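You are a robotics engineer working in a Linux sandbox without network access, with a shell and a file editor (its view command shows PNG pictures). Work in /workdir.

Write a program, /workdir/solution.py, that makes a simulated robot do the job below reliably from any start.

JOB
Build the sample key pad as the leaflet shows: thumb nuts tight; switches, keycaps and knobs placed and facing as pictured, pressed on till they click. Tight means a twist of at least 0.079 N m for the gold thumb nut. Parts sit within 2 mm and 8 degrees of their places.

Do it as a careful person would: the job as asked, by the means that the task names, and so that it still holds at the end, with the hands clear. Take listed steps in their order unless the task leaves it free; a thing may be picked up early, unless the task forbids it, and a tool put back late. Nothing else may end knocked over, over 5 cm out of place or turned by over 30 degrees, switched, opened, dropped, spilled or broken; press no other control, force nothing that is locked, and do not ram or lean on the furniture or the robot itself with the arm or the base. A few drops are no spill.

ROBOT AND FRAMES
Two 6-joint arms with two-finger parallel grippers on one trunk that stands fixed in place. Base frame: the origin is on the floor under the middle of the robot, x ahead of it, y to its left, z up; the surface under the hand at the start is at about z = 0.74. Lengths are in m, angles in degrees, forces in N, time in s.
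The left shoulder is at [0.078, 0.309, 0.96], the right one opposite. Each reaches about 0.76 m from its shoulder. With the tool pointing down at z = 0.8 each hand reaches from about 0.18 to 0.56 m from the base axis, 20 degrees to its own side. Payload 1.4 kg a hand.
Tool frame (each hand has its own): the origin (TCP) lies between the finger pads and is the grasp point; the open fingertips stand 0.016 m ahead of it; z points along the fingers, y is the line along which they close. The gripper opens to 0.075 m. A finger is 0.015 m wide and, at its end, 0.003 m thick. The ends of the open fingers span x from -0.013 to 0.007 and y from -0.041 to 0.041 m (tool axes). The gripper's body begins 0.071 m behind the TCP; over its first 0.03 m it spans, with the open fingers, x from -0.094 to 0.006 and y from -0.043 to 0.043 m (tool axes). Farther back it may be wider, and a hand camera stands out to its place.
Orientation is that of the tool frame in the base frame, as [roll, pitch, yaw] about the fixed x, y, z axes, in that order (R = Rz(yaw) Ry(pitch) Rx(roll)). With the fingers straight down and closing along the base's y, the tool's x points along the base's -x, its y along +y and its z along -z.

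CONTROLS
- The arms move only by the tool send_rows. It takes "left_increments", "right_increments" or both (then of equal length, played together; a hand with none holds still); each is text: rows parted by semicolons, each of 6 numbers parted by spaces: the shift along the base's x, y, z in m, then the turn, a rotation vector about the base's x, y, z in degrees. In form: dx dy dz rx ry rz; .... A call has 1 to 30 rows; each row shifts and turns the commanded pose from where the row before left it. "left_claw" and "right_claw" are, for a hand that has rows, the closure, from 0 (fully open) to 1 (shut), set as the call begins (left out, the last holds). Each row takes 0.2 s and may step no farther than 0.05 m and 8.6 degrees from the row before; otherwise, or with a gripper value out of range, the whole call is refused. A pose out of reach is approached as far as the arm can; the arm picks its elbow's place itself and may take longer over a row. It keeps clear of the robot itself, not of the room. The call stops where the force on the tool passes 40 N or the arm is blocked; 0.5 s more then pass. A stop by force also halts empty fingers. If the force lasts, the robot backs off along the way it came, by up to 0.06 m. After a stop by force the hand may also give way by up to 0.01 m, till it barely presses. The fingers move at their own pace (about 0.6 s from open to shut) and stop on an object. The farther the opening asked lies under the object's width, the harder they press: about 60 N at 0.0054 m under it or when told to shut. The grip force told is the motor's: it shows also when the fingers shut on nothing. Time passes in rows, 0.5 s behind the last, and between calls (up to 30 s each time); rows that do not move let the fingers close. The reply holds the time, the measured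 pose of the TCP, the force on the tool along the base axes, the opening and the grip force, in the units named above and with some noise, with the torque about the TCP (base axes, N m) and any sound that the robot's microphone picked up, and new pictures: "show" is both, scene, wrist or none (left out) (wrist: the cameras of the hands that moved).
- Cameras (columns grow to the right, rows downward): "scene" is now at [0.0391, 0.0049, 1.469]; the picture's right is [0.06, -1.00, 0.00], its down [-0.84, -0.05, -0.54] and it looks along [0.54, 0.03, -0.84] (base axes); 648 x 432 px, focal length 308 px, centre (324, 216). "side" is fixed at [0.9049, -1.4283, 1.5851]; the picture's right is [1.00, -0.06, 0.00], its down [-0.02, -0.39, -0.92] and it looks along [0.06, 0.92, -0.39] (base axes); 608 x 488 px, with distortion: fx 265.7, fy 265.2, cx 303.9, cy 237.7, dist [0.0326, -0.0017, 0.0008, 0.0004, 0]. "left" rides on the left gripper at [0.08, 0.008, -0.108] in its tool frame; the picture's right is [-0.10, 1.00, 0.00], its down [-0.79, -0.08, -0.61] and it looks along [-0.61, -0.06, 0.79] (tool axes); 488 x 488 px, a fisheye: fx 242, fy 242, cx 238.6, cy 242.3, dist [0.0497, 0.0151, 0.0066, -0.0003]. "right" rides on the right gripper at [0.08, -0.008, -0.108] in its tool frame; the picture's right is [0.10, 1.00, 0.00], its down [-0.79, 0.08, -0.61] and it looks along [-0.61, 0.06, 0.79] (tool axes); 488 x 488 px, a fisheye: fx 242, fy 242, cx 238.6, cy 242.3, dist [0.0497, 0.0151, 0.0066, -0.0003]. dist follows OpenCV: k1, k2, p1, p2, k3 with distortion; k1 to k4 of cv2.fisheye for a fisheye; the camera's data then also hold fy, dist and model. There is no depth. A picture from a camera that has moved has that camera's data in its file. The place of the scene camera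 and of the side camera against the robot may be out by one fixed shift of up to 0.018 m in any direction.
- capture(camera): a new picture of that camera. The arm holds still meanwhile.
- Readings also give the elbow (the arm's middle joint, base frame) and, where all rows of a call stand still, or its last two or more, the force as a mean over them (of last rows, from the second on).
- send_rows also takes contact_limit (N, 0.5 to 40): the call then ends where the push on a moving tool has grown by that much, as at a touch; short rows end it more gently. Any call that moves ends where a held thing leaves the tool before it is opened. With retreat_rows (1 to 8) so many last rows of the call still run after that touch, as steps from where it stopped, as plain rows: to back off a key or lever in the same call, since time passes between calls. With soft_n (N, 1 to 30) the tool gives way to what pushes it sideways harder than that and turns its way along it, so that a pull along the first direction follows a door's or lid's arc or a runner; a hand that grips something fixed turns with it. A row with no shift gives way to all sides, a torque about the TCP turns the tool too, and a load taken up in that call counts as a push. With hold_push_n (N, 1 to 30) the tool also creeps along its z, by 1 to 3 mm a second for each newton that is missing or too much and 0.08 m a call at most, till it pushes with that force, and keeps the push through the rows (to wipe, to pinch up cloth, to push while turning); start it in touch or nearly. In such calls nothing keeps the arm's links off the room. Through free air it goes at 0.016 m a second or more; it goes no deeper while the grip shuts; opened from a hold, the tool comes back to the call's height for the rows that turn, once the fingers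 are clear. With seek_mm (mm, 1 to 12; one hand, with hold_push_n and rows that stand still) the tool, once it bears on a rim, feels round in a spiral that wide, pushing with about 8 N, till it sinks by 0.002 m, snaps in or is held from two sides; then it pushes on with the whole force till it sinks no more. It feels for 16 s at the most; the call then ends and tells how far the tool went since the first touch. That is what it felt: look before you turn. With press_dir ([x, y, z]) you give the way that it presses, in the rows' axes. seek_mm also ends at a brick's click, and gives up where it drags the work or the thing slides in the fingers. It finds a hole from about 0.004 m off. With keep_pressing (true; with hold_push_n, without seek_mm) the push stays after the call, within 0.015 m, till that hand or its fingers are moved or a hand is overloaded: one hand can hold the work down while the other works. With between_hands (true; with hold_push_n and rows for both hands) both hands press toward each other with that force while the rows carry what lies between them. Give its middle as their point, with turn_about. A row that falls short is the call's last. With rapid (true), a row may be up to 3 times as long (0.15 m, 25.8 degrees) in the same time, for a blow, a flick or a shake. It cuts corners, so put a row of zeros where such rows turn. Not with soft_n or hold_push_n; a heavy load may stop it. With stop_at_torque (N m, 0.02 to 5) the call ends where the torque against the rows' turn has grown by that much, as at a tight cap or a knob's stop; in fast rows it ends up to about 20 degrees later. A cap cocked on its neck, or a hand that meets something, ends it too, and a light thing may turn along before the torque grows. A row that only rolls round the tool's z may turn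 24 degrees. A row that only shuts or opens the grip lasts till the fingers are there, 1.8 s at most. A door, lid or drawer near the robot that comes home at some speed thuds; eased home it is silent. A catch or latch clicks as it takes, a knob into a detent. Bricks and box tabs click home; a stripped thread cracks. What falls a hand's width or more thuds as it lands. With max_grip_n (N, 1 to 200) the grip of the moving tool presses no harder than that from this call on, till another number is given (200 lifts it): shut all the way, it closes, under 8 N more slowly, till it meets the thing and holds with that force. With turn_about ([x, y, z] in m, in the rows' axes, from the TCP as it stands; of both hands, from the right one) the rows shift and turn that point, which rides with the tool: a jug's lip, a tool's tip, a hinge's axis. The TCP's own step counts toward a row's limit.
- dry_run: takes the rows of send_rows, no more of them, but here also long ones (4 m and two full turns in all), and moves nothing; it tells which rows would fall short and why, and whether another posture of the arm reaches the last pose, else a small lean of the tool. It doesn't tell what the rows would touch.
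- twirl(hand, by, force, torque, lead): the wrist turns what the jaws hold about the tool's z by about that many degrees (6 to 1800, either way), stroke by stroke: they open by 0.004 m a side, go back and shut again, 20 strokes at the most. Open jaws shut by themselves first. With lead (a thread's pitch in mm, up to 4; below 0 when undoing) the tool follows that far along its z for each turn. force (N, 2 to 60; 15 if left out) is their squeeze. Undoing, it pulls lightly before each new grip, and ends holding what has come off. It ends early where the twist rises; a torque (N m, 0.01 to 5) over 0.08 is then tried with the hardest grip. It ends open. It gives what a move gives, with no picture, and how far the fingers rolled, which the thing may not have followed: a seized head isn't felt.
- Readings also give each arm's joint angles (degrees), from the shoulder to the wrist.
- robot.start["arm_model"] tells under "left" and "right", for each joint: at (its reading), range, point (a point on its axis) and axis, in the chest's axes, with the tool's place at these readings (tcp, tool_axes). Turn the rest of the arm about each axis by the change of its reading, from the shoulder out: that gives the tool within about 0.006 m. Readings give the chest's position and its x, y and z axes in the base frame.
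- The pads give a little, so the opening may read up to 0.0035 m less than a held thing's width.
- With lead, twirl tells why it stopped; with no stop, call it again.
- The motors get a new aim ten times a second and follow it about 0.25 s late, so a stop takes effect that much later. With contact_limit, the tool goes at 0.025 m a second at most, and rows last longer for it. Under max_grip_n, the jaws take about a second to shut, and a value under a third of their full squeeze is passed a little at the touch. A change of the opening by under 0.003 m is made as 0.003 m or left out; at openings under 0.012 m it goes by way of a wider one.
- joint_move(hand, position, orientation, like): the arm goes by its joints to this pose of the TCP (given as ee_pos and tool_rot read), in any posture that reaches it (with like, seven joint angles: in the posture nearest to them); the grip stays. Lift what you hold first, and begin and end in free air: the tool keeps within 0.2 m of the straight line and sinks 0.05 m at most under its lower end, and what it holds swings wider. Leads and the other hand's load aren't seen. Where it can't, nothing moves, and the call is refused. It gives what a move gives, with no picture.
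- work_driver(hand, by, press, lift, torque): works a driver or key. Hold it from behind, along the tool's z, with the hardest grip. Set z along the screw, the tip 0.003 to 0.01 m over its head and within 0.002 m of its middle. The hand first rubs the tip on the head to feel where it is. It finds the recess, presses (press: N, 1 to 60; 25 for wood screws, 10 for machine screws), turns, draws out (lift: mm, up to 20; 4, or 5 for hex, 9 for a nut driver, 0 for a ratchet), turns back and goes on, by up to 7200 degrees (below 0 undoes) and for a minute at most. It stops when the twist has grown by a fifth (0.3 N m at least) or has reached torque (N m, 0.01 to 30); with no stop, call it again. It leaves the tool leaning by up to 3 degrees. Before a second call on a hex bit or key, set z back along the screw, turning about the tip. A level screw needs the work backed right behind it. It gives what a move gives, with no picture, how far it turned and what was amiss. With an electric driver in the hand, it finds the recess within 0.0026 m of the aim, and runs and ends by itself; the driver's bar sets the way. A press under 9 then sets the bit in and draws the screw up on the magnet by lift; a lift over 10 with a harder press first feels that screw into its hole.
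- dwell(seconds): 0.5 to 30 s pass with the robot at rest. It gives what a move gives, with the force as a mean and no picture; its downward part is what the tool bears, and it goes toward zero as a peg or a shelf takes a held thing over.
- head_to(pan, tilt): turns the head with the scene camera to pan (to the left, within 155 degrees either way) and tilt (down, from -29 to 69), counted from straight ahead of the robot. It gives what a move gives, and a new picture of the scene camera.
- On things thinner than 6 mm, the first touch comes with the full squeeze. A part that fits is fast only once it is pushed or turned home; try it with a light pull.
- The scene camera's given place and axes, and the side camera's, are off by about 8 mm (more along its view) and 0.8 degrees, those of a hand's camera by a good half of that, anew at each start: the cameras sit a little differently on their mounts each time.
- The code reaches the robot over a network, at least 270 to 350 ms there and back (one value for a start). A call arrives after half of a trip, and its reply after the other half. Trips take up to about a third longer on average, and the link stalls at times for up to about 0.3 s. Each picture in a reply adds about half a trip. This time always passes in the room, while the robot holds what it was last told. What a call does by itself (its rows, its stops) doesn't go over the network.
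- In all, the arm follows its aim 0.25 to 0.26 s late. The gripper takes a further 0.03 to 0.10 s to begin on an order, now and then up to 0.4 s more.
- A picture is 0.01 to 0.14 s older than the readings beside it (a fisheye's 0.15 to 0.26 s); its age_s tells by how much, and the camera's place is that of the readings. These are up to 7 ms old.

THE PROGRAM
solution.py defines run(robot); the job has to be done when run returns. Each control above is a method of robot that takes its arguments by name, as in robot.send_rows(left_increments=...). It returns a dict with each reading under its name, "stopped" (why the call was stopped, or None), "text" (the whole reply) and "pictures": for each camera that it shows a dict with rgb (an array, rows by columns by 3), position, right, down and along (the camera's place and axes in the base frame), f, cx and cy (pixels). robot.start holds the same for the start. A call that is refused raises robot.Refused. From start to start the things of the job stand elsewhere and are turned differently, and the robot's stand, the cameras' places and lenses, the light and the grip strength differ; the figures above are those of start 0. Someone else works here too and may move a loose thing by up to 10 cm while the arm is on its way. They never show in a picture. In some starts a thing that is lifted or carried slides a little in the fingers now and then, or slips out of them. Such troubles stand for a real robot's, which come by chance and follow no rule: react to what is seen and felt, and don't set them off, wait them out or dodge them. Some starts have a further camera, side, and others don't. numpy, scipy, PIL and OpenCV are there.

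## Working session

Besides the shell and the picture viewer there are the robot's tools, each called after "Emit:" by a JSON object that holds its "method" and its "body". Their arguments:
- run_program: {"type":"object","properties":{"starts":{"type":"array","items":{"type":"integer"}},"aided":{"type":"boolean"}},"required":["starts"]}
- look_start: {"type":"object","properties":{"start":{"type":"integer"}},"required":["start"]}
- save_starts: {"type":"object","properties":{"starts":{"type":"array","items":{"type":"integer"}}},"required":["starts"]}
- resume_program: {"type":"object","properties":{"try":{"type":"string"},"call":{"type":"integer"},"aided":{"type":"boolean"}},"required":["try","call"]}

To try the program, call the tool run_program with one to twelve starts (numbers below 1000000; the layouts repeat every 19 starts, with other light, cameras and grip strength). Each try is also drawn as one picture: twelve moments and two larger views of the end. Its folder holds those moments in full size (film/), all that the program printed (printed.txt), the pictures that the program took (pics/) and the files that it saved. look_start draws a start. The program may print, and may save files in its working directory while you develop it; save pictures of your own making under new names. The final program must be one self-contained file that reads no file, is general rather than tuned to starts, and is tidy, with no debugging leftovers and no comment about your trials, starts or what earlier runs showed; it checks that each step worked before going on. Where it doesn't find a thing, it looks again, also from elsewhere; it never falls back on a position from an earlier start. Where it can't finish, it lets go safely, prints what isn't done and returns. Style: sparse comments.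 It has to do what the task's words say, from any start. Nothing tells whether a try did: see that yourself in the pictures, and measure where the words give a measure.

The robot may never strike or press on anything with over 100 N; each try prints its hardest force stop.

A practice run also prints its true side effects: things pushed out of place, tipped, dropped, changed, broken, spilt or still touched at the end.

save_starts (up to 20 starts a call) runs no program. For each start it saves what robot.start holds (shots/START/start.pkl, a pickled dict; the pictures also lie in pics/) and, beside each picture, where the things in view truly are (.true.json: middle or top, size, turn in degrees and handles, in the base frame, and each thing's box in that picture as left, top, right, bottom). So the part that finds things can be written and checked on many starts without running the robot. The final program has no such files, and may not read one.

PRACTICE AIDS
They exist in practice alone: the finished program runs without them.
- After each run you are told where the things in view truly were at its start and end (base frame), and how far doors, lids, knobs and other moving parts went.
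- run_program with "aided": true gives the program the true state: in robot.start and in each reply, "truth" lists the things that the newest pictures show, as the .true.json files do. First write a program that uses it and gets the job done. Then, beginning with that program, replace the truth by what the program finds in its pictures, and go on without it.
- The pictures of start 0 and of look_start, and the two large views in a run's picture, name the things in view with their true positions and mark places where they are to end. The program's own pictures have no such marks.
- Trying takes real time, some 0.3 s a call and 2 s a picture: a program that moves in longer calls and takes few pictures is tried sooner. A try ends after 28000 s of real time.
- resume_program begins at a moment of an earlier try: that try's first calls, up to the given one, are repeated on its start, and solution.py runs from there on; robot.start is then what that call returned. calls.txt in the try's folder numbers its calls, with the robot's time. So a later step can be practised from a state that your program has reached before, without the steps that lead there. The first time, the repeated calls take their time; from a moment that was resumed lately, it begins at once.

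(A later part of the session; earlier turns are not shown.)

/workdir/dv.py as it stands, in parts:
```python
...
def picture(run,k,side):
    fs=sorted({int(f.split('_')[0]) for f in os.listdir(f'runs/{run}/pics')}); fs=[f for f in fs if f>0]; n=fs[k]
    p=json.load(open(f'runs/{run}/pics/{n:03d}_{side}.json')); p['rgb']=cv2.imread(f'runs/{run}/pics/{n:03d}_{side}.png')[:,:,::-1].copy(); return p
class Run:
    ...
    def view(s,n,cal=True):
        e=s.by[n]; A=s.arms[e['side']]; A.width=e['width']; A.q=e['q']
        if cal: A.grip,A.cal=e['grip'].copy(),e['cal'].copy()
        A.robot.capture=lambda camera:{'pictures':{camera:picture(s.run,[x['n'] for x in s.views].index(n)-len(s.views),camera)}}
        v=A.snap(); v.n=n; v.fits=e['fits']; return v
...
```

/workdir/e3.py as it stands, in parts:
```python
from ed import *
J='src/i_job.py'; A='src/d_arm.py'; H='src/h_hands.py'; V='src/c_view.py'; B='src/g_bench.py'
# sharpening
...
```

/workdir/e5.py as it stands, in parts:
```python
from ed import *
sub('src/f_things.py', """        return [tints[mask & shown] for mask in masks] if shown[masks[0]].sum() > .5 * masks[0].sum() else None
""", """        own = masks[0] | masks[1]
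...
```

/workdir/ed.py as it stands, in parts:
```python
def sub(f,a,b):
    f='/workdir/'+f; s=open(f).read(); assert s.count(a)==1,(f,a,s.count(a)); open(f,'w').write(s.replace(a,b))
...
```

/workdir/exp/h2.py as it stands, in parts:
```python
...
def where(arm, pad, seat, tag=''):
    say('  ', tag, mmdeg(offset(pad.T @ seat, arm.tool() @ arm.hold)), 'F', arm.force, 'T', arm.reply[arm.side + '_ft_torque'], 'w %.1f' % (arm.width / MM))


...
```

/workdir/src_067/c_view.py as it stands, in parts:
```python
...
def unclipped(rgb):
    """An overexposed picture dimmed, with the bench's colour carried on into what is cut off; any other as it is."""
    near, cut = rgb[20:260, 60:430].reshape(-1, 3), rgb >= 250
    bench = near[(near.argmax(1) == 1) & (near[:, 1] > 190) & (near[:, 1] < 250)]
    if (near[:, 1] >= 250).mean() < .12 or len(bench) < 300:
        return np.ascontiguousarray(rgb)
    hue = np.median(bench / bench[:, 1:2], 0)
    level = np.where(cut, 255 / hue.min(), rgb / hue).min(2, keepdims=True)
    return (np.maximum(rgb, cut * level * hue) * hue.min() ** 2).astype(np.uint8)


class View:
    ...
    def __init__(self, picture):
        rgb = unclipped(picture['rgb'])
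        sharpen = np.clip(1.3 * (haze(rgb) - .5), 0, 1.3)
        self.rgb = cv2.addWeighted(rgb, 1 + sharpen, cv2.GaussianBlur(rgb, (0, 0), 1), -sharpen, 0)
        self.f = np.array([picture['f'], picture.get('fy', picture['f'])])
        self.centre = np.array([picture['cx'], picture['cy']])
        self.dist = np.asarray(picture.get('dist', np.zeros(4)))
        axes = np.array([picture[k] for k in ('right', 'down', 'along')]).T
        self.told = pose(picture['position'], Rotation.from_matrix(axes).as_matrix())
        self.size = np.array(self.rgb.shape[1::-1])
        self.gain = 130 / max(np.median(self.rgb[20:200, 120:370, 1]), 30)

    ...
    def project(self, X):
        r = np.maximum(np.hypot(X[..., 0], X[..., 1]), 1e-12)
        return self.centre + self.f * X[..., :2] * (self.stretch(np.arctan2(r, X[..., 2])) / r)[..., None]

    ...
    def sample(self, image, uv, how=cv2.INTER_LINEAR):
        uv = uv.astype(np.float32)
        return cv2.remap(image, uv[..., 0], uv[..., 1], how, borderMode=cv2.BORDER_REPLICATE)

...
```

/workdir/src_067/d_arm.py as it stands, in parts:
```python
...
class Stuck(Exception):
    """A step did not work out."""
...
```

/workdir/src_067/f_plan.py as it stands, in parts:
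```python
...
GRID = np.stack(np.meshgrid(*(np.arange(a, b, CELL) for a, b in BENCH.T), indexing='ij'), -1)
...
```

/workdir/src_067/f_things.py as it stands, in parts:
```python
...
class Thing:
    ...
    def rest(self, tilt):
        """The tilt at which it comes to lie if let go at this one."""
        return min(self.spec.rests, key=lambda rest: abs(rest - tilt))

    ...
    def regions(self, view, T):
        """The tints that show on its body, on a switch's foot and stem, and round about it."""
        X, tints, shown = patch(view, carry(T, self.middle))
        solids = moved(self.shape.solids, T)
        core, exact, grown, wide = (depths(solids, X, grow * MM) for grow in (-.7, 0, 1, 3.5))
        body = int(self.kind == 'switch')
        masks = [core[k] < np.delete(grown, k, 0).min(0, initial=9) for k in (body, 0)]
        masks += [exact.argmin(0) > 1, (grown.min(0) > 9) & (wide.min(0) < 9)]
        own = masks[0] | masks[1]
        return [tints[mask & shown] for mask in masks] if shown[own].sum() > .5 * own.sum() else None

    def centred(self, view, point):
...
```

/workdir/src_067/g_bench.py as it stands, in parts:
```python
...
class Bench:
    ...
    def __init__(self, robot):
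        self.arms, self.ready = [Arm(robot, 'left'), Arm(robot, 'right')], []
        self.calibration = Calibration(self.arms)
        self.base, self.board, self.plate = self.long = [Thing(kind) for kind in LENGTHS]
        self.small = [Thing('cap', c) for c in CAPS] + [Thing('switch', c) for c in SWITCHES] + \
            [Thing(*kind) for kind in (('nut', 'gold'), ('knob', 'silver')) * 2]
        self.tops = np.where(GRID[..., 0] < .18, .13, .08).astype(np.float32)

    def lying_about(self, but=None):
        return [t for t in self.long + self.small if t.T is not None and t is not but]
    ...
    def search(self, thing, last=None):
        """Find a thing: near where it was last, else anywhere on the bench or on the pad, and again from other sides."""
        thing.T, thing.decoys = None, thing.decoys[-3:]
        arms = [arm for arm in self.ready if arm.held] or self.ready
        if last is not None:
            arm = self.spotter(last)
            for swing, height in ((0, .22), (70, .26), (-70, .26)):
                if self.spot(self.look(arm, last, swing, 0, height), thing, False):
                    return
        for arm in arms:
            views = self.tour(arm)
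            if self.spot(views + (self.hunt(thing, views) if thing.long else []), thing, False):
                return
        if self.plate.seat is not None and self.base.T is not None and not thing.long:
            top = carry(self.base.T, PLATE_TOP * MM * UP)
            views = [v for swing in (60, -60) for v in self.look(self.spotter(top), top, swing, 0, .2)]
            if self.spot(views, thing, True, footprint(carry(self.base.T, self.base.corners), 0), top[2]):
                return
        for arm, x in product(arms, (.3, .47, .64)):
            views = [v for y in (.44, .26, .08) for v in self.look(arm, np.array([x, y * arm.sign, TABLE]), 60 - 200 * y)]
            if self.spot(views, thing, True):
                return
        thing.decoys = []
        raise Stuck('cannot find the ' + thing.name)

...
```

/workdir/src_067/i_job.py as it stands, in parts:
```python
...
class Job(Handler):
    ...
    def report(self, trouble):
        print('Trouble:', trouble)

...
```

```bash
cd /workdir; cat src/i_job.py src/z_run.py; cat u3.py
```

```text
# ---------------------------------------------------------------- building the key pad

# In mm: the heights on the base at which a part sits home and at which it meets the rim of its place,
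# how far off it is set on that rim to feel its height, and how near it has to be to go in.
Mate = namedtuple('Mate', 'home rim aside play')
MATES = dict(board=Mate(RAILS, STUD_TOP, 0, .9), plate=Mate(RAILS + BOARD_THICK, STUD_TOP, 0, .9),
             nut=Mate(PLATE_TOP, STUD_TOP, 4.5, .9), switch=Mate(18.6, PLATE_TOP, 4, .9),
             cap=Mate(30, 33.3, 5, 1.2), knob=Mate(24.6, 36, 5.5, .8))
DOUBT = 3.6  # mm by which a picture may misjudge a height
BENT = np.radians(38)  # an elbow straighter than this is too vague for fitting parts
SWING, STROKES = 104, 11
TIGHT, WRIST_FRICTION = .079, .065  # N m


class Hole:
    """Where a hole may still be, as a cloud of guesses of its shift and turn, thinned out by each miss."""

    def __init__(self, play, lever):
        self.scale = np.array([1, 1, np.radians(lever)]) / play
        self.guesses = np.random.default_rng(0).standard_t(5, (500, 3)) * [.9, .8, .5 if lever > 20 else 0]
        self.guesses[0], self.weights = 0, np.ones(500)

    def near(self, offsets):
        return np.exp(-.5 * (((self.guesses - offsets[..., None, :]) * self.scale) ** 2).sum(-1))

    def likeliest(self):
        return self.guesses[np.argmax(self.near(self.guesses) @ self.weights)]

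    def not_at(self, where):
        self.weights *= 1 - .85 * self.near(where)


class Job(Handler):
    def __init__(self, robot):
        super().__init__(robot)
        self.home, self.misjudged = None, 0
        self.flaws, self.buttons, self.snapped = [], {}, 0
        self.steps = [('base', None, 0), ('board', None, 0), ('plate', None, 0)] + \
            [('nut', 'gold', x) for x in STUDS] + [('switch', c, x) for c, x in zip(SWITCHES, KEYS)] + \
            [('cap', c, x) for c, x in zip(CAPS, KEYS)] + [('knob', 'silver', x) for x in SHAFTS]

    @property
    def clicks(self):
        return sum(arm.clicks for arm in self.arms)

    @property
    def clicked(self):
        """Whether the part at hand has snapped home, and whatever popped off meanwhile has too."""
        return self.clicks > self.snapped

    def build(self):
        while self.steps:
            for attempt in range(8):
                try:
                    self.recover()
                    for arm in self.arms[len(self.ready):1 if self.home is None and attempt < 3 else 2]:
                        self.get_bearings(arm)
                    self.step(*self.steps[0])
                    break
                except Exception as trouble:
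                    self.report(trouble)
            else:
                return
            self.steps.pop(0)

    def report(self, trouble):
        print('Trouble:', trouble)

    def step(self, kind, colour, x):
        if kind == 'base':
            return self.place_base()
        if self.base.T is None or not close(self.home, self.base.T, 25, 15):
            self.place_base()
        seat = pose([x * MM, 0, MATES[kind].home * MM])
        spare = [t for t in self.long + self.small if (t.kind, t.colour) == (kind, colour) and t.seat is None]
        thing = min(spare, key=lambda t: 9 if t.T is None else apart(t.place, carry(self.base.T, seat[:3, 3])))
        arm, seat = self.fetch(thing, self.goal_finder(thing, seat))
        self.misjudged, self.snapped = 0, max(self.snapped, self.clicks)
        if thing.long:
            self.thread(arm, seat)
            askew = self.misfit(arm, thing, seat)
            if askew is not None:
                thing.rests(askew)
                raise Stuck('the %s does not sit right' % thing.name)
        elif kind == 'nut':
            self.screw_on(arm, seat)
        else:
            self.press_on(arm, seat)
        thing.seat, self.base.shape = seat, Shape().add(self.base.shape).add(thing.shape, seat)

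    def site(self):
        """The best place for the base within reach of both hands, and the things that lie in its way."""
        self.heights()
        room, things, best = room_map(self.tops > 0), self.lying_about(self.base), []
        for x, y, yaw in product(np.arange(.315, .37, .01), np.arange(-.05, .065, .01), range(-20, 21, 5)):
            T = pose([x, y, TABLE], rz(yaw - 90))
            outline = carry(T, self.base.outline)
            blockers = [t for t in things if apart(t.place, (x, y)) < .25
                        and (np.abs(carry(inv(T) @ t.T, t.outline)[:, :2]) < [.109, .041]).all(1).any()]
            cost = 700 * np.hypot(1.5 * (x - .32), y) + .8 * abs(yaw) + sum(100 if t.long else 30 for t in blockers)
            if outline[:, 0].min() > .282:
                best.append((cost + 2e4 * max(0, .012 - room[cells(outline)].min()), T, blockers))
        return min(best, key=lambda b: b[0])[1:]

    def place_base(self):
        if self.base.T is None:
            self.search(self.base)
        views = None
        for _ in range(14):
            site, blockers = self.site()
            self.reserved = footprint(carry(site, self.base.corners), .02)
            if blockers:
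                self.fetch(min(blockers, key=lambda t: not t.long))
            elif views is None:
                points = carry(site, [[-.045, 0, 0], [.045, 0, 0]])
                views = [v for p, swing in zip(points, (-40, 40)) for v in self.look(self.spotter(p), p, swing, 0, .21)]
                self.census(views, self.reserved)
            else:
                break
        else:
            raise Stuck('cannot clear a place for the base')

        def goal_for(arm, G):
            return next((T for T in (site, site @ pose(R=rz(180)))
                         if all(arm.reaches(lifted(T @ G, dz)) is not None for dz in (0, .03))), None)
        self.put(*self.fetch(self.base, goal_for))
        if apart(self.base.place, site[:3, 3]) > .015:
            raise Stuck('the base is not where it was put')
        self.home = self.base.T

    def goal_finder(self, thing, seat):
        """A function that gives the seat, turned if the part allows, to which an arm can bring it with a grip."""
        seats, known = [seat @ pose(R=rz(a)) for a in range(0, 360, max(thing.symmetry, 15))], {}

        def suits(arm, S):
            P = self.base.T @ S
            if thing.kind == 'nut':
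                bearing = arm.bearing(P[:3, 3])
                if abs(wrap(yaw_of(P) + 180 - bearing - SWING)) > 7.6:
                    return False
                poses = [pose(P[:3, 3], facing(bearing + a)) for a in np.linspace(-SWING, SWING, 9)]
            elif thing.long or abs(S[0, 1]) < .1:
                poses = [P]
            else:
                return False
            key = arm, tuple(P.round(2).ravel())
            if key not in known:
                postures = (arm.reaches(T, 4) for T in poses + [lifted(P, .03)])
                known[key] = all(q is not None and q[2] > BENT for q in postures) and \
                    (not thing.long or self.beside(arm, P, 4))
            return known[key]

        def goal_for(arm, G):
            if G[2, 2] > -(.8 if thing.long else .99):
                return None
            return next((S for S in seats if suits(arm, S @ G)), None)
        return goal_for

    def beside(self, arm, P, margin):
        """Tool poses within reach, raised and to either side of P, from which a long part does not hide the base."""
        poses = [pose(self.base.T[:3, :3] @ [0, y, .026]) @ P for y in (-.045, .045)]
        return [T for T in poses if arm.reaches(T, margin) is not None]

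    def see_pad(self, view, blockers, prior=None):
        """A fit of the base with all that is on it, or None."""
        T, sigma = (upright(self.base.T), spread(3, .3, 1.5, 1.5)) if prior is None else (prior, spread(1, .2, .7, .05))
        sigma[3] /= 6  # so narrow a thing shows little of its roll
        fit = view.locate(self.base.shape, inv(view.eye) @ T, sigma, view.hand + blockers)
        return fit if fit.quality > .38 else None

    def sight(self, arm, seat, rim=None):
        """Where the seat is, from a picture that also shows the part in the hand.

        A part that rests on a rim of known height (mm) tells by how much the pictures misjudge heights.
        """
        kind = arm.held.kind
        for _ in range(4):
            view = arm.snap()
            blockers = self.see_held(view)
            fit = self.see_pad(view, blockers)
            if fit:
                last, self.base.T = self.base.T, view.eye @ fit.T
                if close(last, self.base.T, 4, 2):
                    break
        else:
            self.search(self.base, self.base.place)
            raise Stuck('the base has been moved')
        seen = self.landing(arm, self.base.T @ seat)[1]
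        if rim is not None and abs(rim - seen) < DOUBT:
            self.misjudged = seen - rim
        if self.misjudged:
            ray = carry(self.base.T, seat[:3, 3]) - view.eye[:3, 3]
            felt = pose(ray / ray[2] * self.misjudged * MM) @ self.base.T
            fit = self.see_pad(view, blockers, felt) or Fit(inv(view.eye) @ felt)
        layer = dict(nut=self.base, knob=self.board).get(kind, self.plate)
        T = fit.T
        if self.plate.seat is not None:
            at = np.eye(4) if layer is self.base else layer.seat
            others = [s for t in self.long + self.small if t is not layer and t.seat is not None
                      for s in moved(t.shape.solids, T @ t.seat)]
            fit = view.refine(SHAPES[layer.kind], T @ at, T @ at, spread(.5, .02, .3, .02), view.hand + blockers + others)
            T = fit.T @ inv(at) if fit.quality > .4 else T
        target = view.eye @ T @ seat
        return lifted(target, (self.landing(arm, target)[1] - seen + self.misjudged) * MM)

    def run_up(self, arm, T):
        """Tool poses that bring the part down to T rolling, so that the sideways joints come to rest alike each time."""
        roll = turn(rz(arm.bearing(T[:3, 3]))[:, 0] * np.radians(2))
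        return pose(T[:3, 3] + .005 * UP, roll @ T[:3, :3]) @ inv(arm.hold), T @ inv(arm.hold)

    def peck(self, arm, target, shift, rim, depth=11):
        """Come down on the target, shifted (mm, mm, degrees). Returns how far off it the part stops, and how high."""
        T = target @ pose([shift[0] * MM, shift[1] * MM, rim * MM], rz(shift[2]))
        P, now = T @ inv(arm.hold), arm.tool()
        arm.go(lifted(now, max(0, P[2, 3] + .006 - now[2, 3])), *self.run_up(arm, lifted(T, .004)),
               lifted(P, -depth * MM), step=.0035)
        if arm.dropped() and not self.clicked:
            raise Stuck('the %s slipped out' % arm.held.name)
        return self.landing(arm, target)

    def landing(self, arm, target):
        d = offset(target, arm.tool() @ arm.hold)
        return np.r_[d[:2] / MM, np.degrees(d[5])], d[2] / MM

    def thread(self, arm, seat):
        """Lower the board or the plate over both studs."""
        mate = MATES[arm.held.kind]
        rim, hole, bias = mate.rim - mate.home, Hole(mate.play, STUDS[1]), np.zeros(3)
        for attempt in range(16):
            if attempt % 8 == 0:
                P = self.base.T @ seat @ inv(arm.hold)
                sides = self.beside(arm, P, 1) or [lifted(P, .026)]
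                side = min(sides, key=lambda T: T[:3, 0] @ T[:3, 3]) @ arm.hold
                arm.go(lifted(arm.tool(), .015 * bool(attempt)), step=.008)
                self.travel(arm, lifted(side, .005) @ inv(arm.hold))
                arm.go(*self.run_up(arm, side), step=.0035)
                target = self.sight(arm, seat)
                arm.go(target @ pose([0, 0, (rim + 12) * MM]) @ inv(arm.hold), step=.01)
            aim = hole.likeliest()
            landed, height = self.peck(arm, target, aim + bias, rim, 7)
            if height < rim - 2.5:
                arm.go(lifted(arm.tool(), -(min(height, 9) + 8) * MM), step=.004)
                self.see_held(arm.snap())
                if np.abs(carry(inv(target) @ arm.tool() @ arm.hold, np.outer(STUDS, [MM, 0, 0]))[:, 2]).max() < .005:
                    return self.let_go(arm)
            hole.not_at(landed)
            bias += .5 * (aim - landed).clip(-2, 2)
        raise Stuck('the %s does not go over the studs' % arm.held.name)

    def entries(self, arm, seat):
        """Feel for the seat with a small part. Yields the seat's pose each time that the part has sunk in or clicked."""
        kind = arm.held.kind
        mate, axes = MATES[kind], inv(seat)[:3, :3]
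        rim, hole, bias = mate.rim - mate.home, Hole(mate.play, 0), np.zeros(3)
        shy = axes[:, 0] * (kind == 'cap')  # away from the cap before it
        self.travel(arm, self.base.T @ seat @ pose([0, 0, (rim + 14) * MM]) @ inv(arm.hold))
        target, level = self.sight(arm, seat), False
        for attempt in range(20):
            aim = hole.likeliest() + .3 * shy if level else axes[:, 1] * mate.aside + 1.8 * shy
            landed, height = self.peck(arm, target, aim + bias, rim)
            if not self.clicked and height > rim - (2 if level else DOUBT):
                bias[:2] = (bias + (.5 if level else .3) * (aim - landed).clip(-2, 2))[:2].clip(-3, 3)
                if kind != 'nut' and np.hypot(*landed[:2]) < 1.5 and height < rim + .5:
                    arm.press(target[:3, 3], 11)
                target = self.sight(arm, seat, None if level else rim)
                landed, height = self.landing(arm, target)
            if self.clicked or height < rim - 1.5:
                yield target
            elif height > rim + 2:
                bias += .6 * shy
            if level:
                hole.not_at(landed * [1, 1, 0])
            level = attempt % 8 < 7 and height < rim + 1.8 and (level or np.hypot(*landed[:2]) > 2.5)
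        raise Stuck('the %s does not go in' % arm.held.name)

    def bear_down(self, arm, point, forces):
        for force in forces:
            if not self.clicked:
                arm.press(point, force)
                if arm.stopped:
                    break

    def press_on(self, arm, seat):
        """Press the part in with the grip and, if the fingertips meet the plate before it clicks, from above."""
        thing, mate, x = arm.held, MATES[arm.held.kind], seat[0, 3]
        for target in self.entries(arm, seat):
            self.bear_down(arm, target[:3, 3], (11, 18, 24))
            if self.clicked:
                break
            arm.press(target[:3, 3], 5)
            landed, height = self.landing(arm, self.sight(arm, seat))
            if height < mate.rim - mate.home - 1.5 and np.hypot(*landed[:2]) < 2:
                break
        R, top = arm.tool()[:3, :3], carry(arm.tool() @ arm.hold, thing.corners[:, 2].max() * UP)
        self.buttons[x] = arm, inv(self.base.T) @ pose(top - R @ TIP, R)
        self.let_go(arm)
        for key in [x] + sorted(self.buttons, key=lambda key: abs(key - x)) + [x]:
            if not self.clicked:
                self.push(*self.buttons[key])
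        if not self.clicked:
            if self.misfit(arm, thing, seat) is not None:
                self.search(thing, top * [1, 1, 0] + TABLE * UP)
                raise Stuck('the %s has come off' % thing.name)
            self.flaws.append('the %s has not clicked' % thing.name)
        self.snapped = self.clicks

    def push(self, arm, button):
        """Press on the top of a fitted part with shut fingers."""
        P = self.base.T @ button
        self.travel(arm, lifted(P, .014), 0)
        arm.jaws(0)
        arm.go(lifted(P, -.007), step=.0035)
        self.bear_down(arm, carry(P, TIP), (18, 24, 29, 33))
        arm.relax()
        arm.go(lifted(P, .018), step=.008)

    def caught(self, arm, seat):
        """Whether the nut has taken the thread: under a light pull it stays down, or brings the pad up with it."""
        low = arm.tool()
        arm.go(lifted(low, .007), step=.004)
        if (arm.tool() - low)[2, 3] < .0035:
            return True
        arm.go(lifted(low, .016), step=.004)
        view, x = arm.snap(), seat[0, 3]
        raised = pose([-x, 0, 0], turn([0, -(arm.tool() - low)[2, 3] / (2 * x), 0])) @ pose([x, 0, 0])
        left, taken = (view.locate(self.base.shape, inv(view.eye) @ self.base.T @ T, spread(2, 1), view.hand).quality
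                       for T in (np.eye(4), raised))
        return taken > max(left, .3)

    def screw_on(self, arm, seat):
        nut = arm.held
        for _ in self.entries(arm, seat):
            start = arm.tool()
            axis = (start @ arm.hold)[:3, 3]
            lead = wrap(yaw_of(start) + 180 - arm.bearing(axis))
            first, last = min(0, SWING - lead), -SWING - lead
            arm.spin(start, axis, 0, last, 3, 8)
            if self.caught(arm, seat):
                break
            self.travel(arm, lifted(start, .015))
        arm.send([arm.solve(pose(axis, rz(last)) @ pose(-axis) @ start, arm.q)] * 2)
        start = start @ pose([(inv(start) @ [*axis, 1])[0] + .001, 0, 0])  # the nut in the middle of the pads
        arm.held = None
        for stroke in range(1, 3 * STROKES):
            arm.spin(start, axis, last, first, 0, 20, 2, claw=nut.opening + .002, rapid=True)
            turned = self.tighten(arm, start, axis, first) if stroke >= STROKES else first
            if turned is None:
                break
            arm.spin(start, axis, turned, last, 0, 16, 5, claw=0, max_grip_n=8, rapid=True)
            if arm.stopped or arm.width < .009:
                arm.jaws(nut.opening + .012)
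                arm.go(pose(axis, rz(last)) @ pose(-axis) @ start, step=.004)
        else:
            self.flaws.append('a nut is not tight')
        arm.held = nut
        self.let_go(arm)

    def tighten(self, arm, start, axis, angle):
        """Turn the nut a little at a time with a hard grip. Returns None once it is tight, else the angle reached."""
        arm.jaws(0)
        twists = [0]
        for _ in range(10):
            arm.spin(start, axis, angle, angle - 4, 0, 2)
            angle -= 4
            twists.append(abs(arm.command[5] - arm.q[5]) * STIFFNESS[5] - WRIST_FRICTION)
            if np.mean(twists[-2:]) > 2.5 * TIGHT:
                return None
        return None if np.mean(sorted(twists)[-2:]) > 2 * TIGHT else angle

    def misfit(self, arm, thing, seat):
        """None if the thing is seen to sit on its seat, else its likeliest pose."""
        whole = Shape().add(self.base.shape).add(thing.shape, seat)
        for attempt in range(3):
            view = next(iter(self.look(arm, self.base.place, 70 * (-1) ** attempt, 0, .2)), None) if attempt else None
            view = view or arm.snap()
            T = inv(view.eye) @ upright(self.base.T)
            T = view.locate(whole, T, spread(2, .3, 1, 1.5), view.hand).T @ seat
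            sigma = spread(2, 2) if thing.long else spread(1, 2, 3, 1)
            fit = view.locate(thing.shape, T, sigma, view.hand + moved(self.base.shape.solids, T @ inv(seat)))
            score = fit.quality if thing.long else thing.judge(view, Fit(fit.T, count=fit.count, quality=fit.quality)) + .15
            if score > .5 and close(T, fit.T, 3.5, 2.5 if thing.long else 7):
                return None
        return view.eye @ fit.T

    def finish(self):
        """Leave nothing in the hands, and the hands clear."""
        for tidy in (self.recover, self.recover, self.recover, lambda: [self.park(arm) for arm in self.arms]):
            try:
                tidy()
            except Exception as trouble:
                self.report(trouble)


def run(robot):
    job = Job(robot)
    job.build()
    job.finish()
    left = job.flaws + [(colour + ' ' if colour else '') + kind for kind, colour, _ in job.steps]
    if left:
        print('Not done:', ', '.join(left))
from dv import *
R=Run('067_start261')
class U(pickle.Unpickler):
    def persistent_load(s,k):
        import lib
        return None if k=='robot' else SHAPES[k[6:]] if k.startswith('shape:') else getattr(lib,k[6:],None) or type(k[6:],(),{})
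n,J=U(open('runs/067_start261/ck_09.pkl','rb')).load()
ims=[]
for t in J.small:
    if t.colour in('white','silver','grey') and t.T is not None:
        print(t.name,t.place.round(3))
        k=0
        for e in R.views:
            if e['side']!='left' or not (560<e['n']<640 or e['n']<38): continue
            v=R.view(e['n']); X=carry(inv(v.eye),t.place)
            if np.linalg.norm(X)>.3 or not v.inside(v.project(X),25) or hidden(v.hand,X[None])[0] or e['n']%2 and not 568<e['n']<576: continue
            s,f=t.identify(v,t.foot,[0]); r=t.regions(v,f.T)
            print('  ',e['n'],'d %.2f s %.2f q %.2f'%(np.linalg.norm(X),s,f.quality),r and (len(r[0]),np.median(r[0],0).round(2) if len(r[0]) else '','unlike %.2f'%(unlike(r[0],t.colour)>10).mean()),
                  'blob',[round(float(b),2) for b,p in Plan(v,7*MM).blobs(t.colour,False) if apart(p,t.place)<.015])
            uv=v.project(X); ims.append(draw(v,t.shape,f.T,v.hand,s=3,box=np.r_[uv-28,uv+28])); k+=1
            if k>6: break
pack(ims,W=1200)
```

```bash
cd /workdir; cat src/f_plan.py; cat src/h_hands.py; cat build.sh lib.sh; grep -n "class Stuck" -A3 src/*.py
```

```text
# ---------------------------------------------------------------- the bench from above

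CELL = 2 * MM
BENCH = np.array([[.16, -.56], [.78, .7]])
GRID = np.stack(np.meshgrid(*(np.arange(a, b, CELL) for a, b in BENCH.T), indexing='ij'), -1)
LEAFLET = .65  # beyond this, what is white may be the upright leaflet
LENGTHS = dict(base=(190, 50, 9), board=(186, 44, 2), plate=(188, 46, 4))
# Against the bench: log brightness, log red over green, log blue over green.
TINTS = dict(red=(-1., .97, -.01), brown=(-.8, .44, -.19), blue=(-.6, -.27, .51), yellow=(-.16, .3, -.87),
             white=(0, .12, .04), green=(-.28, -.57, -.36), orange=(-.5, .63, -.5), grey=(-.26, .08, .1),
             gold=(-.3, .25, -.48), silver=(-.05, .08, .09))
NEUTRAL = np.float32([.12, .06])


def disc(radius):
    n = 2 * int(round(radius / CELL)) + 1
    return cv2.getStructuringElement(cv2.MORPH_ELLIPSE, (n, n))


def cells(points):
    """The grid indices under points."""
    i = ((points[..., :2] - BENCH[0]) / CELL).round().astype(int).clip(0, np.array(GRID.shape[:2]) - 1)
    return i[..., 0], i[..., 1]


def grid_hull(points):
    return cv2.convexHull(np.c_[cells(points)[::-1]].astype(np.int32))


def footprint(points, margin):
    mask = cv2.fillConvexPoly(np.zeros(GRID.shape[:2], np.uint8), grid_hull(points), 1)
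    return cv2.dilate(mask, disc(margin)) > 0


def tint(colour):
    r, g, b = np.moveaxis(np.log(np.maximum(colour, 1e-3)), -1, 0)
    return np.stack([g, r - g, b - g], -1)


def unlike(tints, colour):
    """The squared distance from a colour, in spreads. Glare pales a colour but keeps its hue."""
    mean = np.float32(TINTS[colour])
    d, strength = tints - mean, np.linalg.norm(mean[1:] - NEUTRAL)
    a, b = (mean[1:] - NEUTRAL) / strength
    return (d[..., 0] / .35) ** 2 + ((a * d[..., 1] + b * d[..., 2]) / (.2 * strength + .03)) ** 2 + \
        ((b * d[..., 1] - a * d[..., 2]) / (.09 * strength + .03)) ** 2


def is_bare(tints):
    return (np.abs(tints[..., 0]) < .6) & (np.hypot(tints[..., 1], tints[..., 2]) < .06)


def is_black(tints):
    return tints[..., 0] < -.65


def covered(view, solids, margin=4):
    """The pixels that these solids cover."""
    mask = np.zeros(view.rgb.shape[:2], np.uint8)
    for _, _, V in solids:
        V = V[::1 + len(V) // 20]
        a, b = np.triu_indices(len(V), 1)
        P = (V[a] + np.linspace(0, 1, 9)[:, None, None] * (V[b] - V[a])).reshape(-1, 3)
        P = P[unit(P)[:, 2] > .3]
        if len(P):
            cv2.fillConvexPoly(mask, cv2.convexHull(view.project(P).round().astype(np.int32)), 1)
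    return cv2.dilate(mask, np.ones((2 * margin + 1,) * 2, np.uint8))


class Plan:
    """A picture laid flat on the bench, its colours counted in units of the bench's own."""

    def __init__(self, view, height=5 * MM, masked=()):
        self.view, self.eye, self.level = view, view.eye, TABLE + height
        self.mask = covered(view, view.hand) | covered(view, masked, 2)
        uv, self.seen = self.pixels(self.level)
        rgb = view.sample(smoothed(view), uv)
        self.bench = np.median(rgb[self.seen], 0) if self.seen.any() else np.float32([130] * 3)
        self.colour = rgb / self.bench
        self.tints = tint(self.colour)

    def pixels(self, level):
        X = carry(inv(self.eye), np.dstack([GRID, np.full(GRID.shape[:2], level)])).astype(np.float32)
        uv = self.view.project(X)
        steep = np.linalg.norm(X, axis=2) < 2.1 * (self.eye[2, 3] - level)
        return uv, steep & self.view.inside(uv) & (self.view.sample(self.mask, uv, cv2.INTER_NEAREST) == 0)

    def patches(self, *kinds):
        """The cells of each patch that has the colours of these long parts."""
        r, g, b = self.colour.transpose(2, 0, 1)
        masks = dict(base=(r > 1.6 * g) & (r > 2.2 * b) & (r > .6), board=(b > 1.2 * g) & (b > 1.22 * r),
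                     plate=(g < .62) & (r < 1.5 * b) & (b < 1.5 * r) & (b > .9 * g))
        mask = np.any([masks[kind] for kind in kinds], 0) & self.seen
        mask = cv2.morphologyEx(mask.astype(np.uint8), cv2.MORPH_CLOSE, disc(8 * MM))
        mask = cv2.morphologyEx(mask, cv2.MORPH_OPEN, disc(12 * MM))
        count, labels = cv2.connectedComponents(mask | cv2.dilate(mask, disc(16 * MM)) & ~self.seen)
        return [GRID[(labels == k) & (mask > 0)].astype(np.float32) for k in range(1, count)]

    def long_parts(self, *kinds):
        """Rough poses in the camera's frame of the patches that also have the size of the first."""
        length, width, top = np.array(LENGTHS[kinds[0]]) * MM
        for patch in self.patches(*kinds):
            centre, size, angle = cv2.minAreaRect(patch)
            scale = length / (max(size) + CELL)
            if .8 < scale < 1.2 and .7 < min(size) * scale / width < 1.4:
                middle = self.eye[:3, 3] + scale * (np.r_[centre, self.level] - self.eye[:3, 3])
                for half in (0, 180):
                    yield inv(self.eye) @ pose(middle - top * UP, rz(angle + half + 90 * (size[1] > size[0])))

    def blobs(self, colour, anywhere, black=False):
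        """The strength and the place of each small spot of this colour; unless anywhere, only near bare bench."""
        mask = ((unlike(self.tints, colour) < 8) & self.seen).astype(np.float32)
        if black:
            mask = np.maximum(mask, cv2.dilate(mask, disc(.014)) * is_black(self.tints) * self.seen)
        score = cv2.GaussianBlur(mask, (0, 0), 2.5) - cv2.GaussianBlur(mask, (0, 0), 8)
        peaks = (score > .3) & (score == cv2.dilate(score, np.ones((13, 13), np.uint8)))
        bare = cv2.blur((is_bare(self.tints) & self.seen).astype(np.float32), (35, 35))
        peaks &= bare >= np.where(GRID[..., 0] > LEAFLET + .05, .4, 0 if anywhere else .1)
        return zip(score[peaks], GRID[peaks])

    def carve(self, tops, parts):
        """Lower the map of heights wherever the picture shows, through the air, the bench or what is low on it."""
        t = tint(smoothed(self.view) / self.bench)
        bare, low = (cv2.erode(cv2.medianBlur(mask.astype(np.uint8), 5), np.ones((3, 3), np.uint8)) for mask in (
            is_bare(t), is_bare(t) | (unlike(t, 'white') < 16) | covered(self.view, parts, 2)))
        for height in (0, .006, .012, .018, .032, .055):
            uv, seen = self.pixels(TABLE + height)
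            free = self.view.sample(bare, uv, cv2.INTER_NEAREST) > 0
            if height > .015:
                ahead = (GRID[..., 0] - self.eye[0, 3]) * height / (self.eye[2, 3] - TABLE - height)
                free |= (self.view.sample(low, uv, cv2.INTER_NEAREST) > 0) & (GRID[..., 0] + ahead < LEAFLET)
            tops[free & seen] = np.minimum(tops[free & seen], height)


@lru_cache(4)
def bench_colour(view):
    return Plan(view).bench


# ---------------------------------------------------------------- picking up and putting down

ANCHORS = np.array([[.36, .24], [.36, -.24], [.41, 0], [.45, .15], [.45, -.15], [.3, .38], [.3, -.38]])
FEEL = .007  # how far from its believed height the fingertips feel for the floor
SIGHT = np.linspace([2, 0, 9], [80, 0, -108], 20)[2:17] * MM  # from a part in the fingers to the camera
SPOTS = GRID[40:200:4, 40:-100:4].reshape(-1, 2)


def room_map(blocked):
    """The distance of each cell from the nearest blocked one."""
    return cv2.distanceTransform((~blocked).astype(np.uint8), cv2.DIST_L2, 3) * CELL


def fingertip(T, width):
    """The height of the lowest corner of the open fingers."""
    return carry(T, list(product((-.0053, .0065), (-width / 2, width / 2), [TIP[2]])))[:, 2].min()


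def rights(arm, G):
    """True if a tipped part in this grip can be stood up without the hand meeting the bench, else None."""
    return carry(G, BODY)[:, 2].min() > 0 or None


class Handler(Bench):
    """Gets things into a hand, by way of a free spot on the bench where one grip will not do."""

    def __init__(self, robot):
        super().__init__(robot)
        self.reserved = np.zeros(GRID.shape[:2], bool)

    def clash_meter(self, thing):
        """A function that tells how badly the hand, opened for the thing, runs into others or looks past them."""
        tops, points = self.heights(thing), hand_points(thing.opening)
        maps = [(TABLE + cv2.dilate(tops, disc(margin)), weight) for margin, weight in ((.002, 6), (.006, 1))]

        def clash(P):
            X, line = carry(P, points), carry(P, SIGHT)
            hiding = 0 if thing.long else np.clip(12 * (TABLE + 1.2 * tops[cells(line)] - line[:, 2]).max() / MM, 0, 150)
            return hiding + sum(weight * max(0, (level[cells(X)] - X[:, 2]).max() / MM) for level, weight in maps)
        return clash

    def holds(self, thing, T, clash, goal_for=None):
        """(cost, arm, grip) for each way to grip the thing at T, or only those that suit a goal."""
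        for (cost, G), arm in product(thing.grips(T), self.ready):
            P = T @ G
            if goal_for and goal_for(arm, G) is None:
                continue
            q = arm.reaches(P)
            if q is not None and arm.reaches(lifted(P, .028), 2) is not None:
                cost += clash(P) + .5 * max(0, 25 - arm.slack(q)) + 1.5 * max(0, 50 - np.degrees(q[2]))
                if cost < 250:
                    yield cost + 60 * thing.misses(P), arm, G

    def landings(self, thing, tilt):
        """Free places on the bench for the thing with this tilt, turned every way; not always the same ones."""
        room = room_map((self.heights(thing) > 0) | self.reserved)
        used = sum(apart(SPOTS.T, p) < .03 for p in thing.stops[:-1])
        for yaw in range(0, 360, 15 if thing.long else 30):
            T = thing.lying(TABLE * UP, rz(yaw) @ ry(tilt))
            free = room[cells(SPOTS[:, None] + carry(T, thing.outline)[:, :2])].min(1)
            merits = np.minimum(free, .03) - .12 * np.linalg.norm(SPOTS - ANCHORS[:, None], axis=2) - .01 * used
            for k in set(np.where(free > .008, merits, -9).argmax(1)):
                if free[k] > .008:
                    yield (.03 - min(free[k], .03)) / MM, pose([*SPOTS[k], 0]) @ T

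    def staging(self, thing, holds, clash, goal_for=None):
        """(arm, grip, place) to put the thing where a grip suits the goal, or at least to stand it up further."""
        now = holds[0][1].tool() @ holds[0][1].hold if thing.T is None else thing.T
        tilt = tilt_of(now) if not thing.long and tilt_of(now) > LEANING else 0
        stages = list(product([r for r in thing.spec.rests if r < max(tilt - 40, 1)], (0, 12, 22) if tilt else [0]))
        best = np.inf, None, None, None
        for rest, lean in stages + ([(thing.rest(tilt), 0)] if tilt > 60 else []):
            toll, later = lean + rest / 3 + 100 * (rest > max(tilt - 40, 1)), {}
            then = None if rest > 120 else rights if rest else None if tilt else goal_for
            landings = list(self.landings(thing, rest + lean)) if toll < best[0] else []
            for (cost, arm, G), (k, (tight, T)) in product(holds[:40], enumerate(landings)):
                P = T @ (G if arm.held else thing.squared(G))
                cost += toll + tight + 60 * apart(T[:3, 3], now[:3, 3])
                if cost + later.get(k, 0) > best[0] - 3 or not arm.may_reach(P):
                    continue
                cost += clash(P) + 60 * thing.misses(P)
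                if cost > best[0] - 3 or arm.reaches(P, 8) is None or arm.reaches(lifted(P, .025)) is None:
                    continue
                if then and k not in later:
                    there = thing.lying(carry(T, thing.middle) * [1, 1, 0] + TABLE * UP, T[:3, :3] @ ry(-lean))
                    later[k] = min((h[0] for h in islice(self.holds(thing, there, clash, then), 4)), default=np.inf)
                best = min(best, (cost + later.get(k, 0), arm, G, T), key=lambda b: b[0])
        return best

    def plan(self, thing, goal_for):
        """(arm, grip, place on the way or None) for the thing's next move."""
        clash = self.clash_meter(thing)
        turns = [thing.T @ pose(R=rz(a)) for a in range(0, 360, thing.spec.period)]
        if thing.tipped and tilt_of(thing.T) > 165:  # on its head, it can be rolled over any of its sides
            thing.rests(min(turns[::1 + len(turns) // 12],
                            key=lambda T: min((h[0] for h in self.holds(thing, T, clash)), default=np.inf)))
        elif thing.tipped:
            thing.rests(min(turns, key=lambda T: T[2, 0]))
        holds = sorted(self.holds(thing, thing.T, clash), key=lambda h: h[0])
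        direct = next((h for h in holds if goal_for and not thing.tipped and goal_for(*h[1:]) is not None), (np.inf,))
        if holds and direct[0] > holds[0][0] + 40:
            staged = self.staging(thing, holds, clash, goal_for)
            if staged[0] + 30 < direct[0]:
                return staged[1:]
        if direct[0] == np.inf:
            thing.T, thing.missed = None, []
            raise Stuck('no hand can get at the ' + thing.name)
        return direct[1], direct[2], None

    def fetch(self, thing, goal_for=None):
        """Get the thing into a hand so that goal_for(arm, grip) has a goal for it. Without that, only move it aside."""
        for _ in range(12):
            if thing.T is None:
                self.search(thing)
            arm, G, landing = self.plan(thing, goal_for)
            goal = goal_for(arm, G) if landing is None else None
            if self.pick(arm, thing, G):
                if landing is None:
                    return arm, goal
                thing.stops.append(landing[:3, 3])
                self.put(arm, landing)
                if goal_for is None:
                    return arm, landing
        raise Stuck('cannot get hold of the ' + thing.name)

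    def pick(self, arm, thing, G):
        """Returns whether the thing is in the hand; if not, where it lies has been seen anew."""
        planned = thing.T
        opening = thing.opening + .006 * (not close(G, thing.squared(G), 9, 5))
        self.travel(arm, thing.raised(planned @ G, .026), opening)
        if not self.confirm(arm, thing):
            thing.decoys += [thing.place] * any(apart(thing.place, M[:3, 3]) < .01 for M in thing.missed)
            thing.missed.append(thing.T)
            self.search(thing, thing.place)
            return False
        if not close(planned, thing.T, 8, 8):
            return False
        aim, floor = np.zeros(3), TABLE if thing.long else None
        thing.missed.append(thing.T @ G)
        for attempt in range(6):
            P = thing.T @ G
            sink = 0 if floor else fingertip(P, opening) - thing.floor + FEEL
            arm.go(thing.raised(P, .012), pose(aim) @ lifted(P, -sink), step=.004)
            if not floor and fingertip(arm.tool(), opening) < thing.floor + FEEL + .002 * attempt:
                floor = fingertip(arm.tool(), opening)
                thing.T = lifted(thing.T, floor - thing.floor)
            view = arm.snap()
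            fit = self.see(view, thing, spread(3, .3, 2, .4) if sink else spread(1.5, .3, 2, .7))
            if fit.count > 25:
                if fit.quality < .3:
                    break
                thing.T = thing.seen(view, fit, floor)
            miss = carry(thing.T @ G, TIP) - carry(arm.tool(), TIP)
            if floor and np.abs(miss / MM / [2.5, 2.5, 1.4]).max() < 1 + .1 * attempt:
                if self.grip(arm, thing, G):
                    thing.missed.pop()
                    return True
                break
            aim += .4 * (carry(P, TIP) - carry(arm.tool(), TIP)).clip(-.003, .003) * [1, 1, not sink]
        arm.jaws(opening)
        arm.go(thing.raised(P, .026), step=.008)
        return False

    def grip(self, arm, thing, G):
        """Shut the fingers, which centre and square the thing, and lift it."""
        error = offset(np.eye(4), inv(arm.tool()) @ thing.T @ G) * [1, 0, 1, 0, 1, 0]
        arm.jaws(0)
        if not -3.5 < arm.width / MM - thing.spec.width < 1.5:
            return False
        self.heights()
        away = thing.raised(arm.tool(), .022)
        arm.held, thing.T, thing.floor = thing, None, TABLE
        arm.hold = arm.taken = nudge(np.eye(4), error) @ inv(thing.squared(G))
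        arm.go(away, step=.008)
        self.see_held(arm.snap())
        return True

    def see_held(self, view):
        """See how the thing sits in the fingers now. Returns its solids in the camera's frame."""
        arm, thing = view.arm, view.arm.held
        if arm.dropped():
            raise Stuck('the %s slipped out' % thing.name)
        tilt = 3 if thing.spec.period == 90 else .3  # the fingers hide what would tell the tilt of a round part
        sigmas = (spread(1.5, 1.5), spread(4, 6)) if thing.long else \
            (spread(1.2, tilt / 4, 1.5, .4), spread(2.5, tilt, 3, 1))
        fit, slid = (view.locate(thing.shape, arm.grip @ arm.taken, sigma, view.hand) for sigma in sigmas)
        if slid.quality > max(fit.quality + .1, .33) and slid.count > .8 * fit.count:
            arm.hold = arm.taken = thing.aligned(inv(arm.grip) @ slid.T, arm.hold)
        elif fit.quality > .33:
            arm.hold = thing.aligned(inv(arm.grip) @ fit.T, arm.hold)
        return moved(thing.shape.solids, arm.grip @ arm.hold)

    def let_go(self, arm):
        thing, arm.held = arm.held, None
        arm.relax()
        arm.jaws(thing.opening)
        arm.go(lifted(arm.tool(), .026), step=.008)

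    def put(self, arm, T):
        thing = arm.held
        self.travel(arm, lifted(T @ inv(arm.hold), .018))
        self.see_held(arm.snap())
        arm.go(lifted(T @ inv(arm.hold), .008), lifted(T @ inv(arm.hold), -.005), step=.004)
        there = arm.tool() @ arm.hold
        if there[2, 3] - T[2, 3] > .006:
            self.tops[footprint(carry(T, thing.corners), .004)] = .02
            raise Stuck('something is in the way of the ' + thing.name)
        self.let_go(arm)
        thing.rests(thing.lying(carry(there, thing.middle) * [1, 1, 0] + TABLE * UP,
                                rz(yaw_of(there @ pose(R=rz(90))) - 90) @ ry(thing.rest(tilt_of(T)))))
        if not self.confirm(arm, thing):
            self.search(thing, thing.place)

    def recover(self):
        """After a mishap: put down what a hand still holds, and find what it has lost."""
        for arm in self.arms:
            thing = arm.held
            if arm.dropped():
                arm.held = None
                self.search(thing, carry(arm.tool(), TIP) * [1, 1, 0] + TABLE * UP)
            elif thing:
                arm.go(arm.above(arm.tool(), arm.tool()[2, 3] + .02), step=.008)
                landing = self.staging(thing, [(0, arm, inv(arm.hold))], self.clash_meter(thing))[3]
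                if landing is None:
                    raise Stuck('no room to put down the ' + thing.name)
                thing.missed.append(landing @ inv(arm.hold))
                self.put(arm, landing)
                thing.missed.pop()
#!/bin/sh
# build.sh [experiment.py]: with an experiment -> dev build, without -> the final file
sh lib.sh
if [ -n "$1" ]; then cat lib.py dev.py "$1" > solution.py; else cat lib.py src/z_run.py > solution.py; fi
python3 -m py_compile solution.py
cat src/[a-y]_*.py > lib.py
src/d_arm.py:20:class Stuck(Exception):
src/d_arm.py-21-    """A step did not work out."""
src/d_arm.py-22-
src/d_arm.py-23-
```

```bash
cd /workdir; export OMP_NUM_THREADS=1 OPENBLAS_NUM_THREADS=1
python3 - <<'E'
from ed import *
sub('src/c_view.py','''    """An overexposed picture dimmed, with the bench's colour carried on into what is cut off; any other as it is."""
''','''    """The picture, and where it is burnt out. An overexposed one is dimmed, the bench's colour carried on into the rest."""
''')
sub('src/c_view.py','''        return np.ascontiguousarray(rgb)
''','''        return np.ascontiguousarray(rgb), np.zeros(rgb.shape[:2], np.uint8)
''')
sub('src/c_view.py','''    return (np.maximum(rgb, cut * level * hue) * hue.min() ** 2).astype(np.uint8)
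''','''    return (np.maximum(rgb, cut * level * hue) * hue.min() ** 2).astype(np.uint8), np.uint8(cut.sum(2) > 1)
''')
sub('src/c_view.py','''        rgb = unclipped(picture['rgb'])
''','''        rgb, self.burnt = unclipped(picture['rgb'])
''')
sub('src/f_things.py','''        return [tints[mask & shown] for mask in masks] if shown[own].sum() > .5 * own.sum() else None
''','''        telling = shown & (view.sample(view.burnt, view.project(X)[:, None], cv2.INTER_NEAREST)[:, 0] == 0)
        return [tints[mask & telling] for mask in masks] if shown[own].sum() > .5 * own.sum() else None
''')
sub('src/g_bench.py','''        self.tops = np.where(GRID[..., 0] < .18, .13, .08).astype(np.float32)
''','''        self.tops = np.where(GRID[..., 0] < .18, .13, .08).astype(np.float32)
        self.vain_searches = 0
''')
sub('src/g_bench.py','''        thing.decoys = []
        raise Stuck('cannot find''','''        thing.decoys, self.vain_searches = [], self.vain_searches + 1
        raise Stuck('cannot find''')
sub('src/i_job.py','''                    self.report(trouble)
            else:
                return
            self.steps.pop(0)
''','''                    self.report(trouble)
                    if self.vain_searches > 3:
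                        return
            else:
                return
            self.steps.pop(0)
            self.vain_searches = 0
''')
E
sh lib.sh; time python3 u3.py 2>&1 | tail -40
```

```text
/workdir/u3.py:18: RuntimeWarning: Mean of empty slice.
  print('  ',e['n'],'d %.2f s %.2f q %.2f'%(np.linalg.norm(X),s,f.quality),r and (len(r[0]),np.median(r[0],0).round(2) if len(r[0]) else '','unlike %.2f'%(unlike(r[0],t.colour)>10).mean()),
numpy/_core/_methods.py:144: RuntimeWarning: invalid value encountered in scalar divide
  ret = ret.dtype.type(ret / rcount)
white cap [0.42 0.21 0.75]
   18 d 0.28 s -0.41 q 0.19 (180, array([-0.21,  0.  , -0.  ], dtype=float32), 'unlike 0.66') blob []
   22 d 0.28 s 0.46 q 0.40 (22, array([-0.19,  0.06,  0.07], dtype=float32), 'unlike 0.00') blob []
   34 d 0.23 s 0.49 q 0.47 (117, array([-0.27,  0.1 ,  0.04], dtype=float32), 'unlike 0.00') blob []
   36 d 0.28 s 0.53 q 0.50 (123, array([-0.34,  0.09,  0.01], dtype=float32), 'unlike 0.02') blob [0.53]
   568 d 0.16 s 0.67 q 0.53 (113, array([-0.24,  0.13,  0.03], dtype=float32), 'unlike 0.04') blob [0.41]
   569 d 0.16 s 0.62 q 0.49 (101, array([-0.26,  0.12,  0.03], dtype=float32), 'unlike 0.04') blob [0.37]
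   570 d 0.16 s 0.63 q 0.49 (103, array([-0.27,  0.12,  0.03], dtype=float32), 'unlike 0.03') blob [0.39]
grey cap [0.49 0.09 0.74]
   10 d 0.28 s 0.87 q 0.78 (192, array([-0.34,  0.08,  0.1 ], dtype=float32), 'unlike 0.01') blob [0.59]
   12 d 0.26 s -0.36 q 0.29 (137, array([-0.3 ,  0.04,  0.06], dtype=float32), 'unlike 0.22') blob []
   16 d 0.29 s -0.54 q 0.21 (102, array([-0.27,  0.01,  0.02], dtype=float32), 'unlike 0.48') blob []
   24 d 0.28 s 0.70 q 0.69 (162, array([-0.41,  0.08,  0.09], dtype=float32), 'unlike 0.00') blob [0.53]
   572 d 0.23 s 0.70 q 0.64 (168, array([-0.76,  0.09,  0.08], dtype=float32), 'unlike 0.00') blob [0.61]
   573 d 0.23 s 0.84 q 0.73 (199, array([-0.59,  0.09,  0.09], dtype=float32), 'unlike 0.00') blob [0.63]
   574 d 0.23 s 0.82 q 0.71 (202, array([-0.59,  0.09,  0.09], dtype=float32), 'unlike 0.00') blob [0.63]
silver knob [ 0.57 -0.04  0.75]
silver knob [0.48 0.29 0.75]
   6 d 0.27 s -0.58 q 0.09 (134, array([-0.27,  0.  ,  0.02], dtype=float32), 'unlike 0.51') blob [0.36]
   22 d 0.25 s 0.00 q 0.67 (0, '', 'unlike nan') blob []
   28 d 0.25 s 0.80 q 0.65 (135, array([-0.41,  0.07,  0.05], dtype=float32), 'unlike 0.00') blob [0.63]
   30 d 0.24 s -0.54 q 0.23 (198, array([-0.45,  0.24, -0.35], dtype=float32), 'unlike 0.83') blob []
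   34 d 0.26 s -0.28 q 0.47 (223, array([-0.45,  0.34, -0.29], dtype=float32), 'unlike 0.80') blob []
   568 d 0.17 s 0.75 q 0.61 (116, array([-0.46,  0.04,  0.06], dtype=float32), 'unlike 0.00') blob [0.55]
   569 d 0.17 s 0.73 q 0.58 (112, array([-0.47,  0.04,  0.06], dtype=float32), 'unlike 0.00') blob [0.53]
real	0m11.387s
user	0m10.642s
sys	0m0.876s
```

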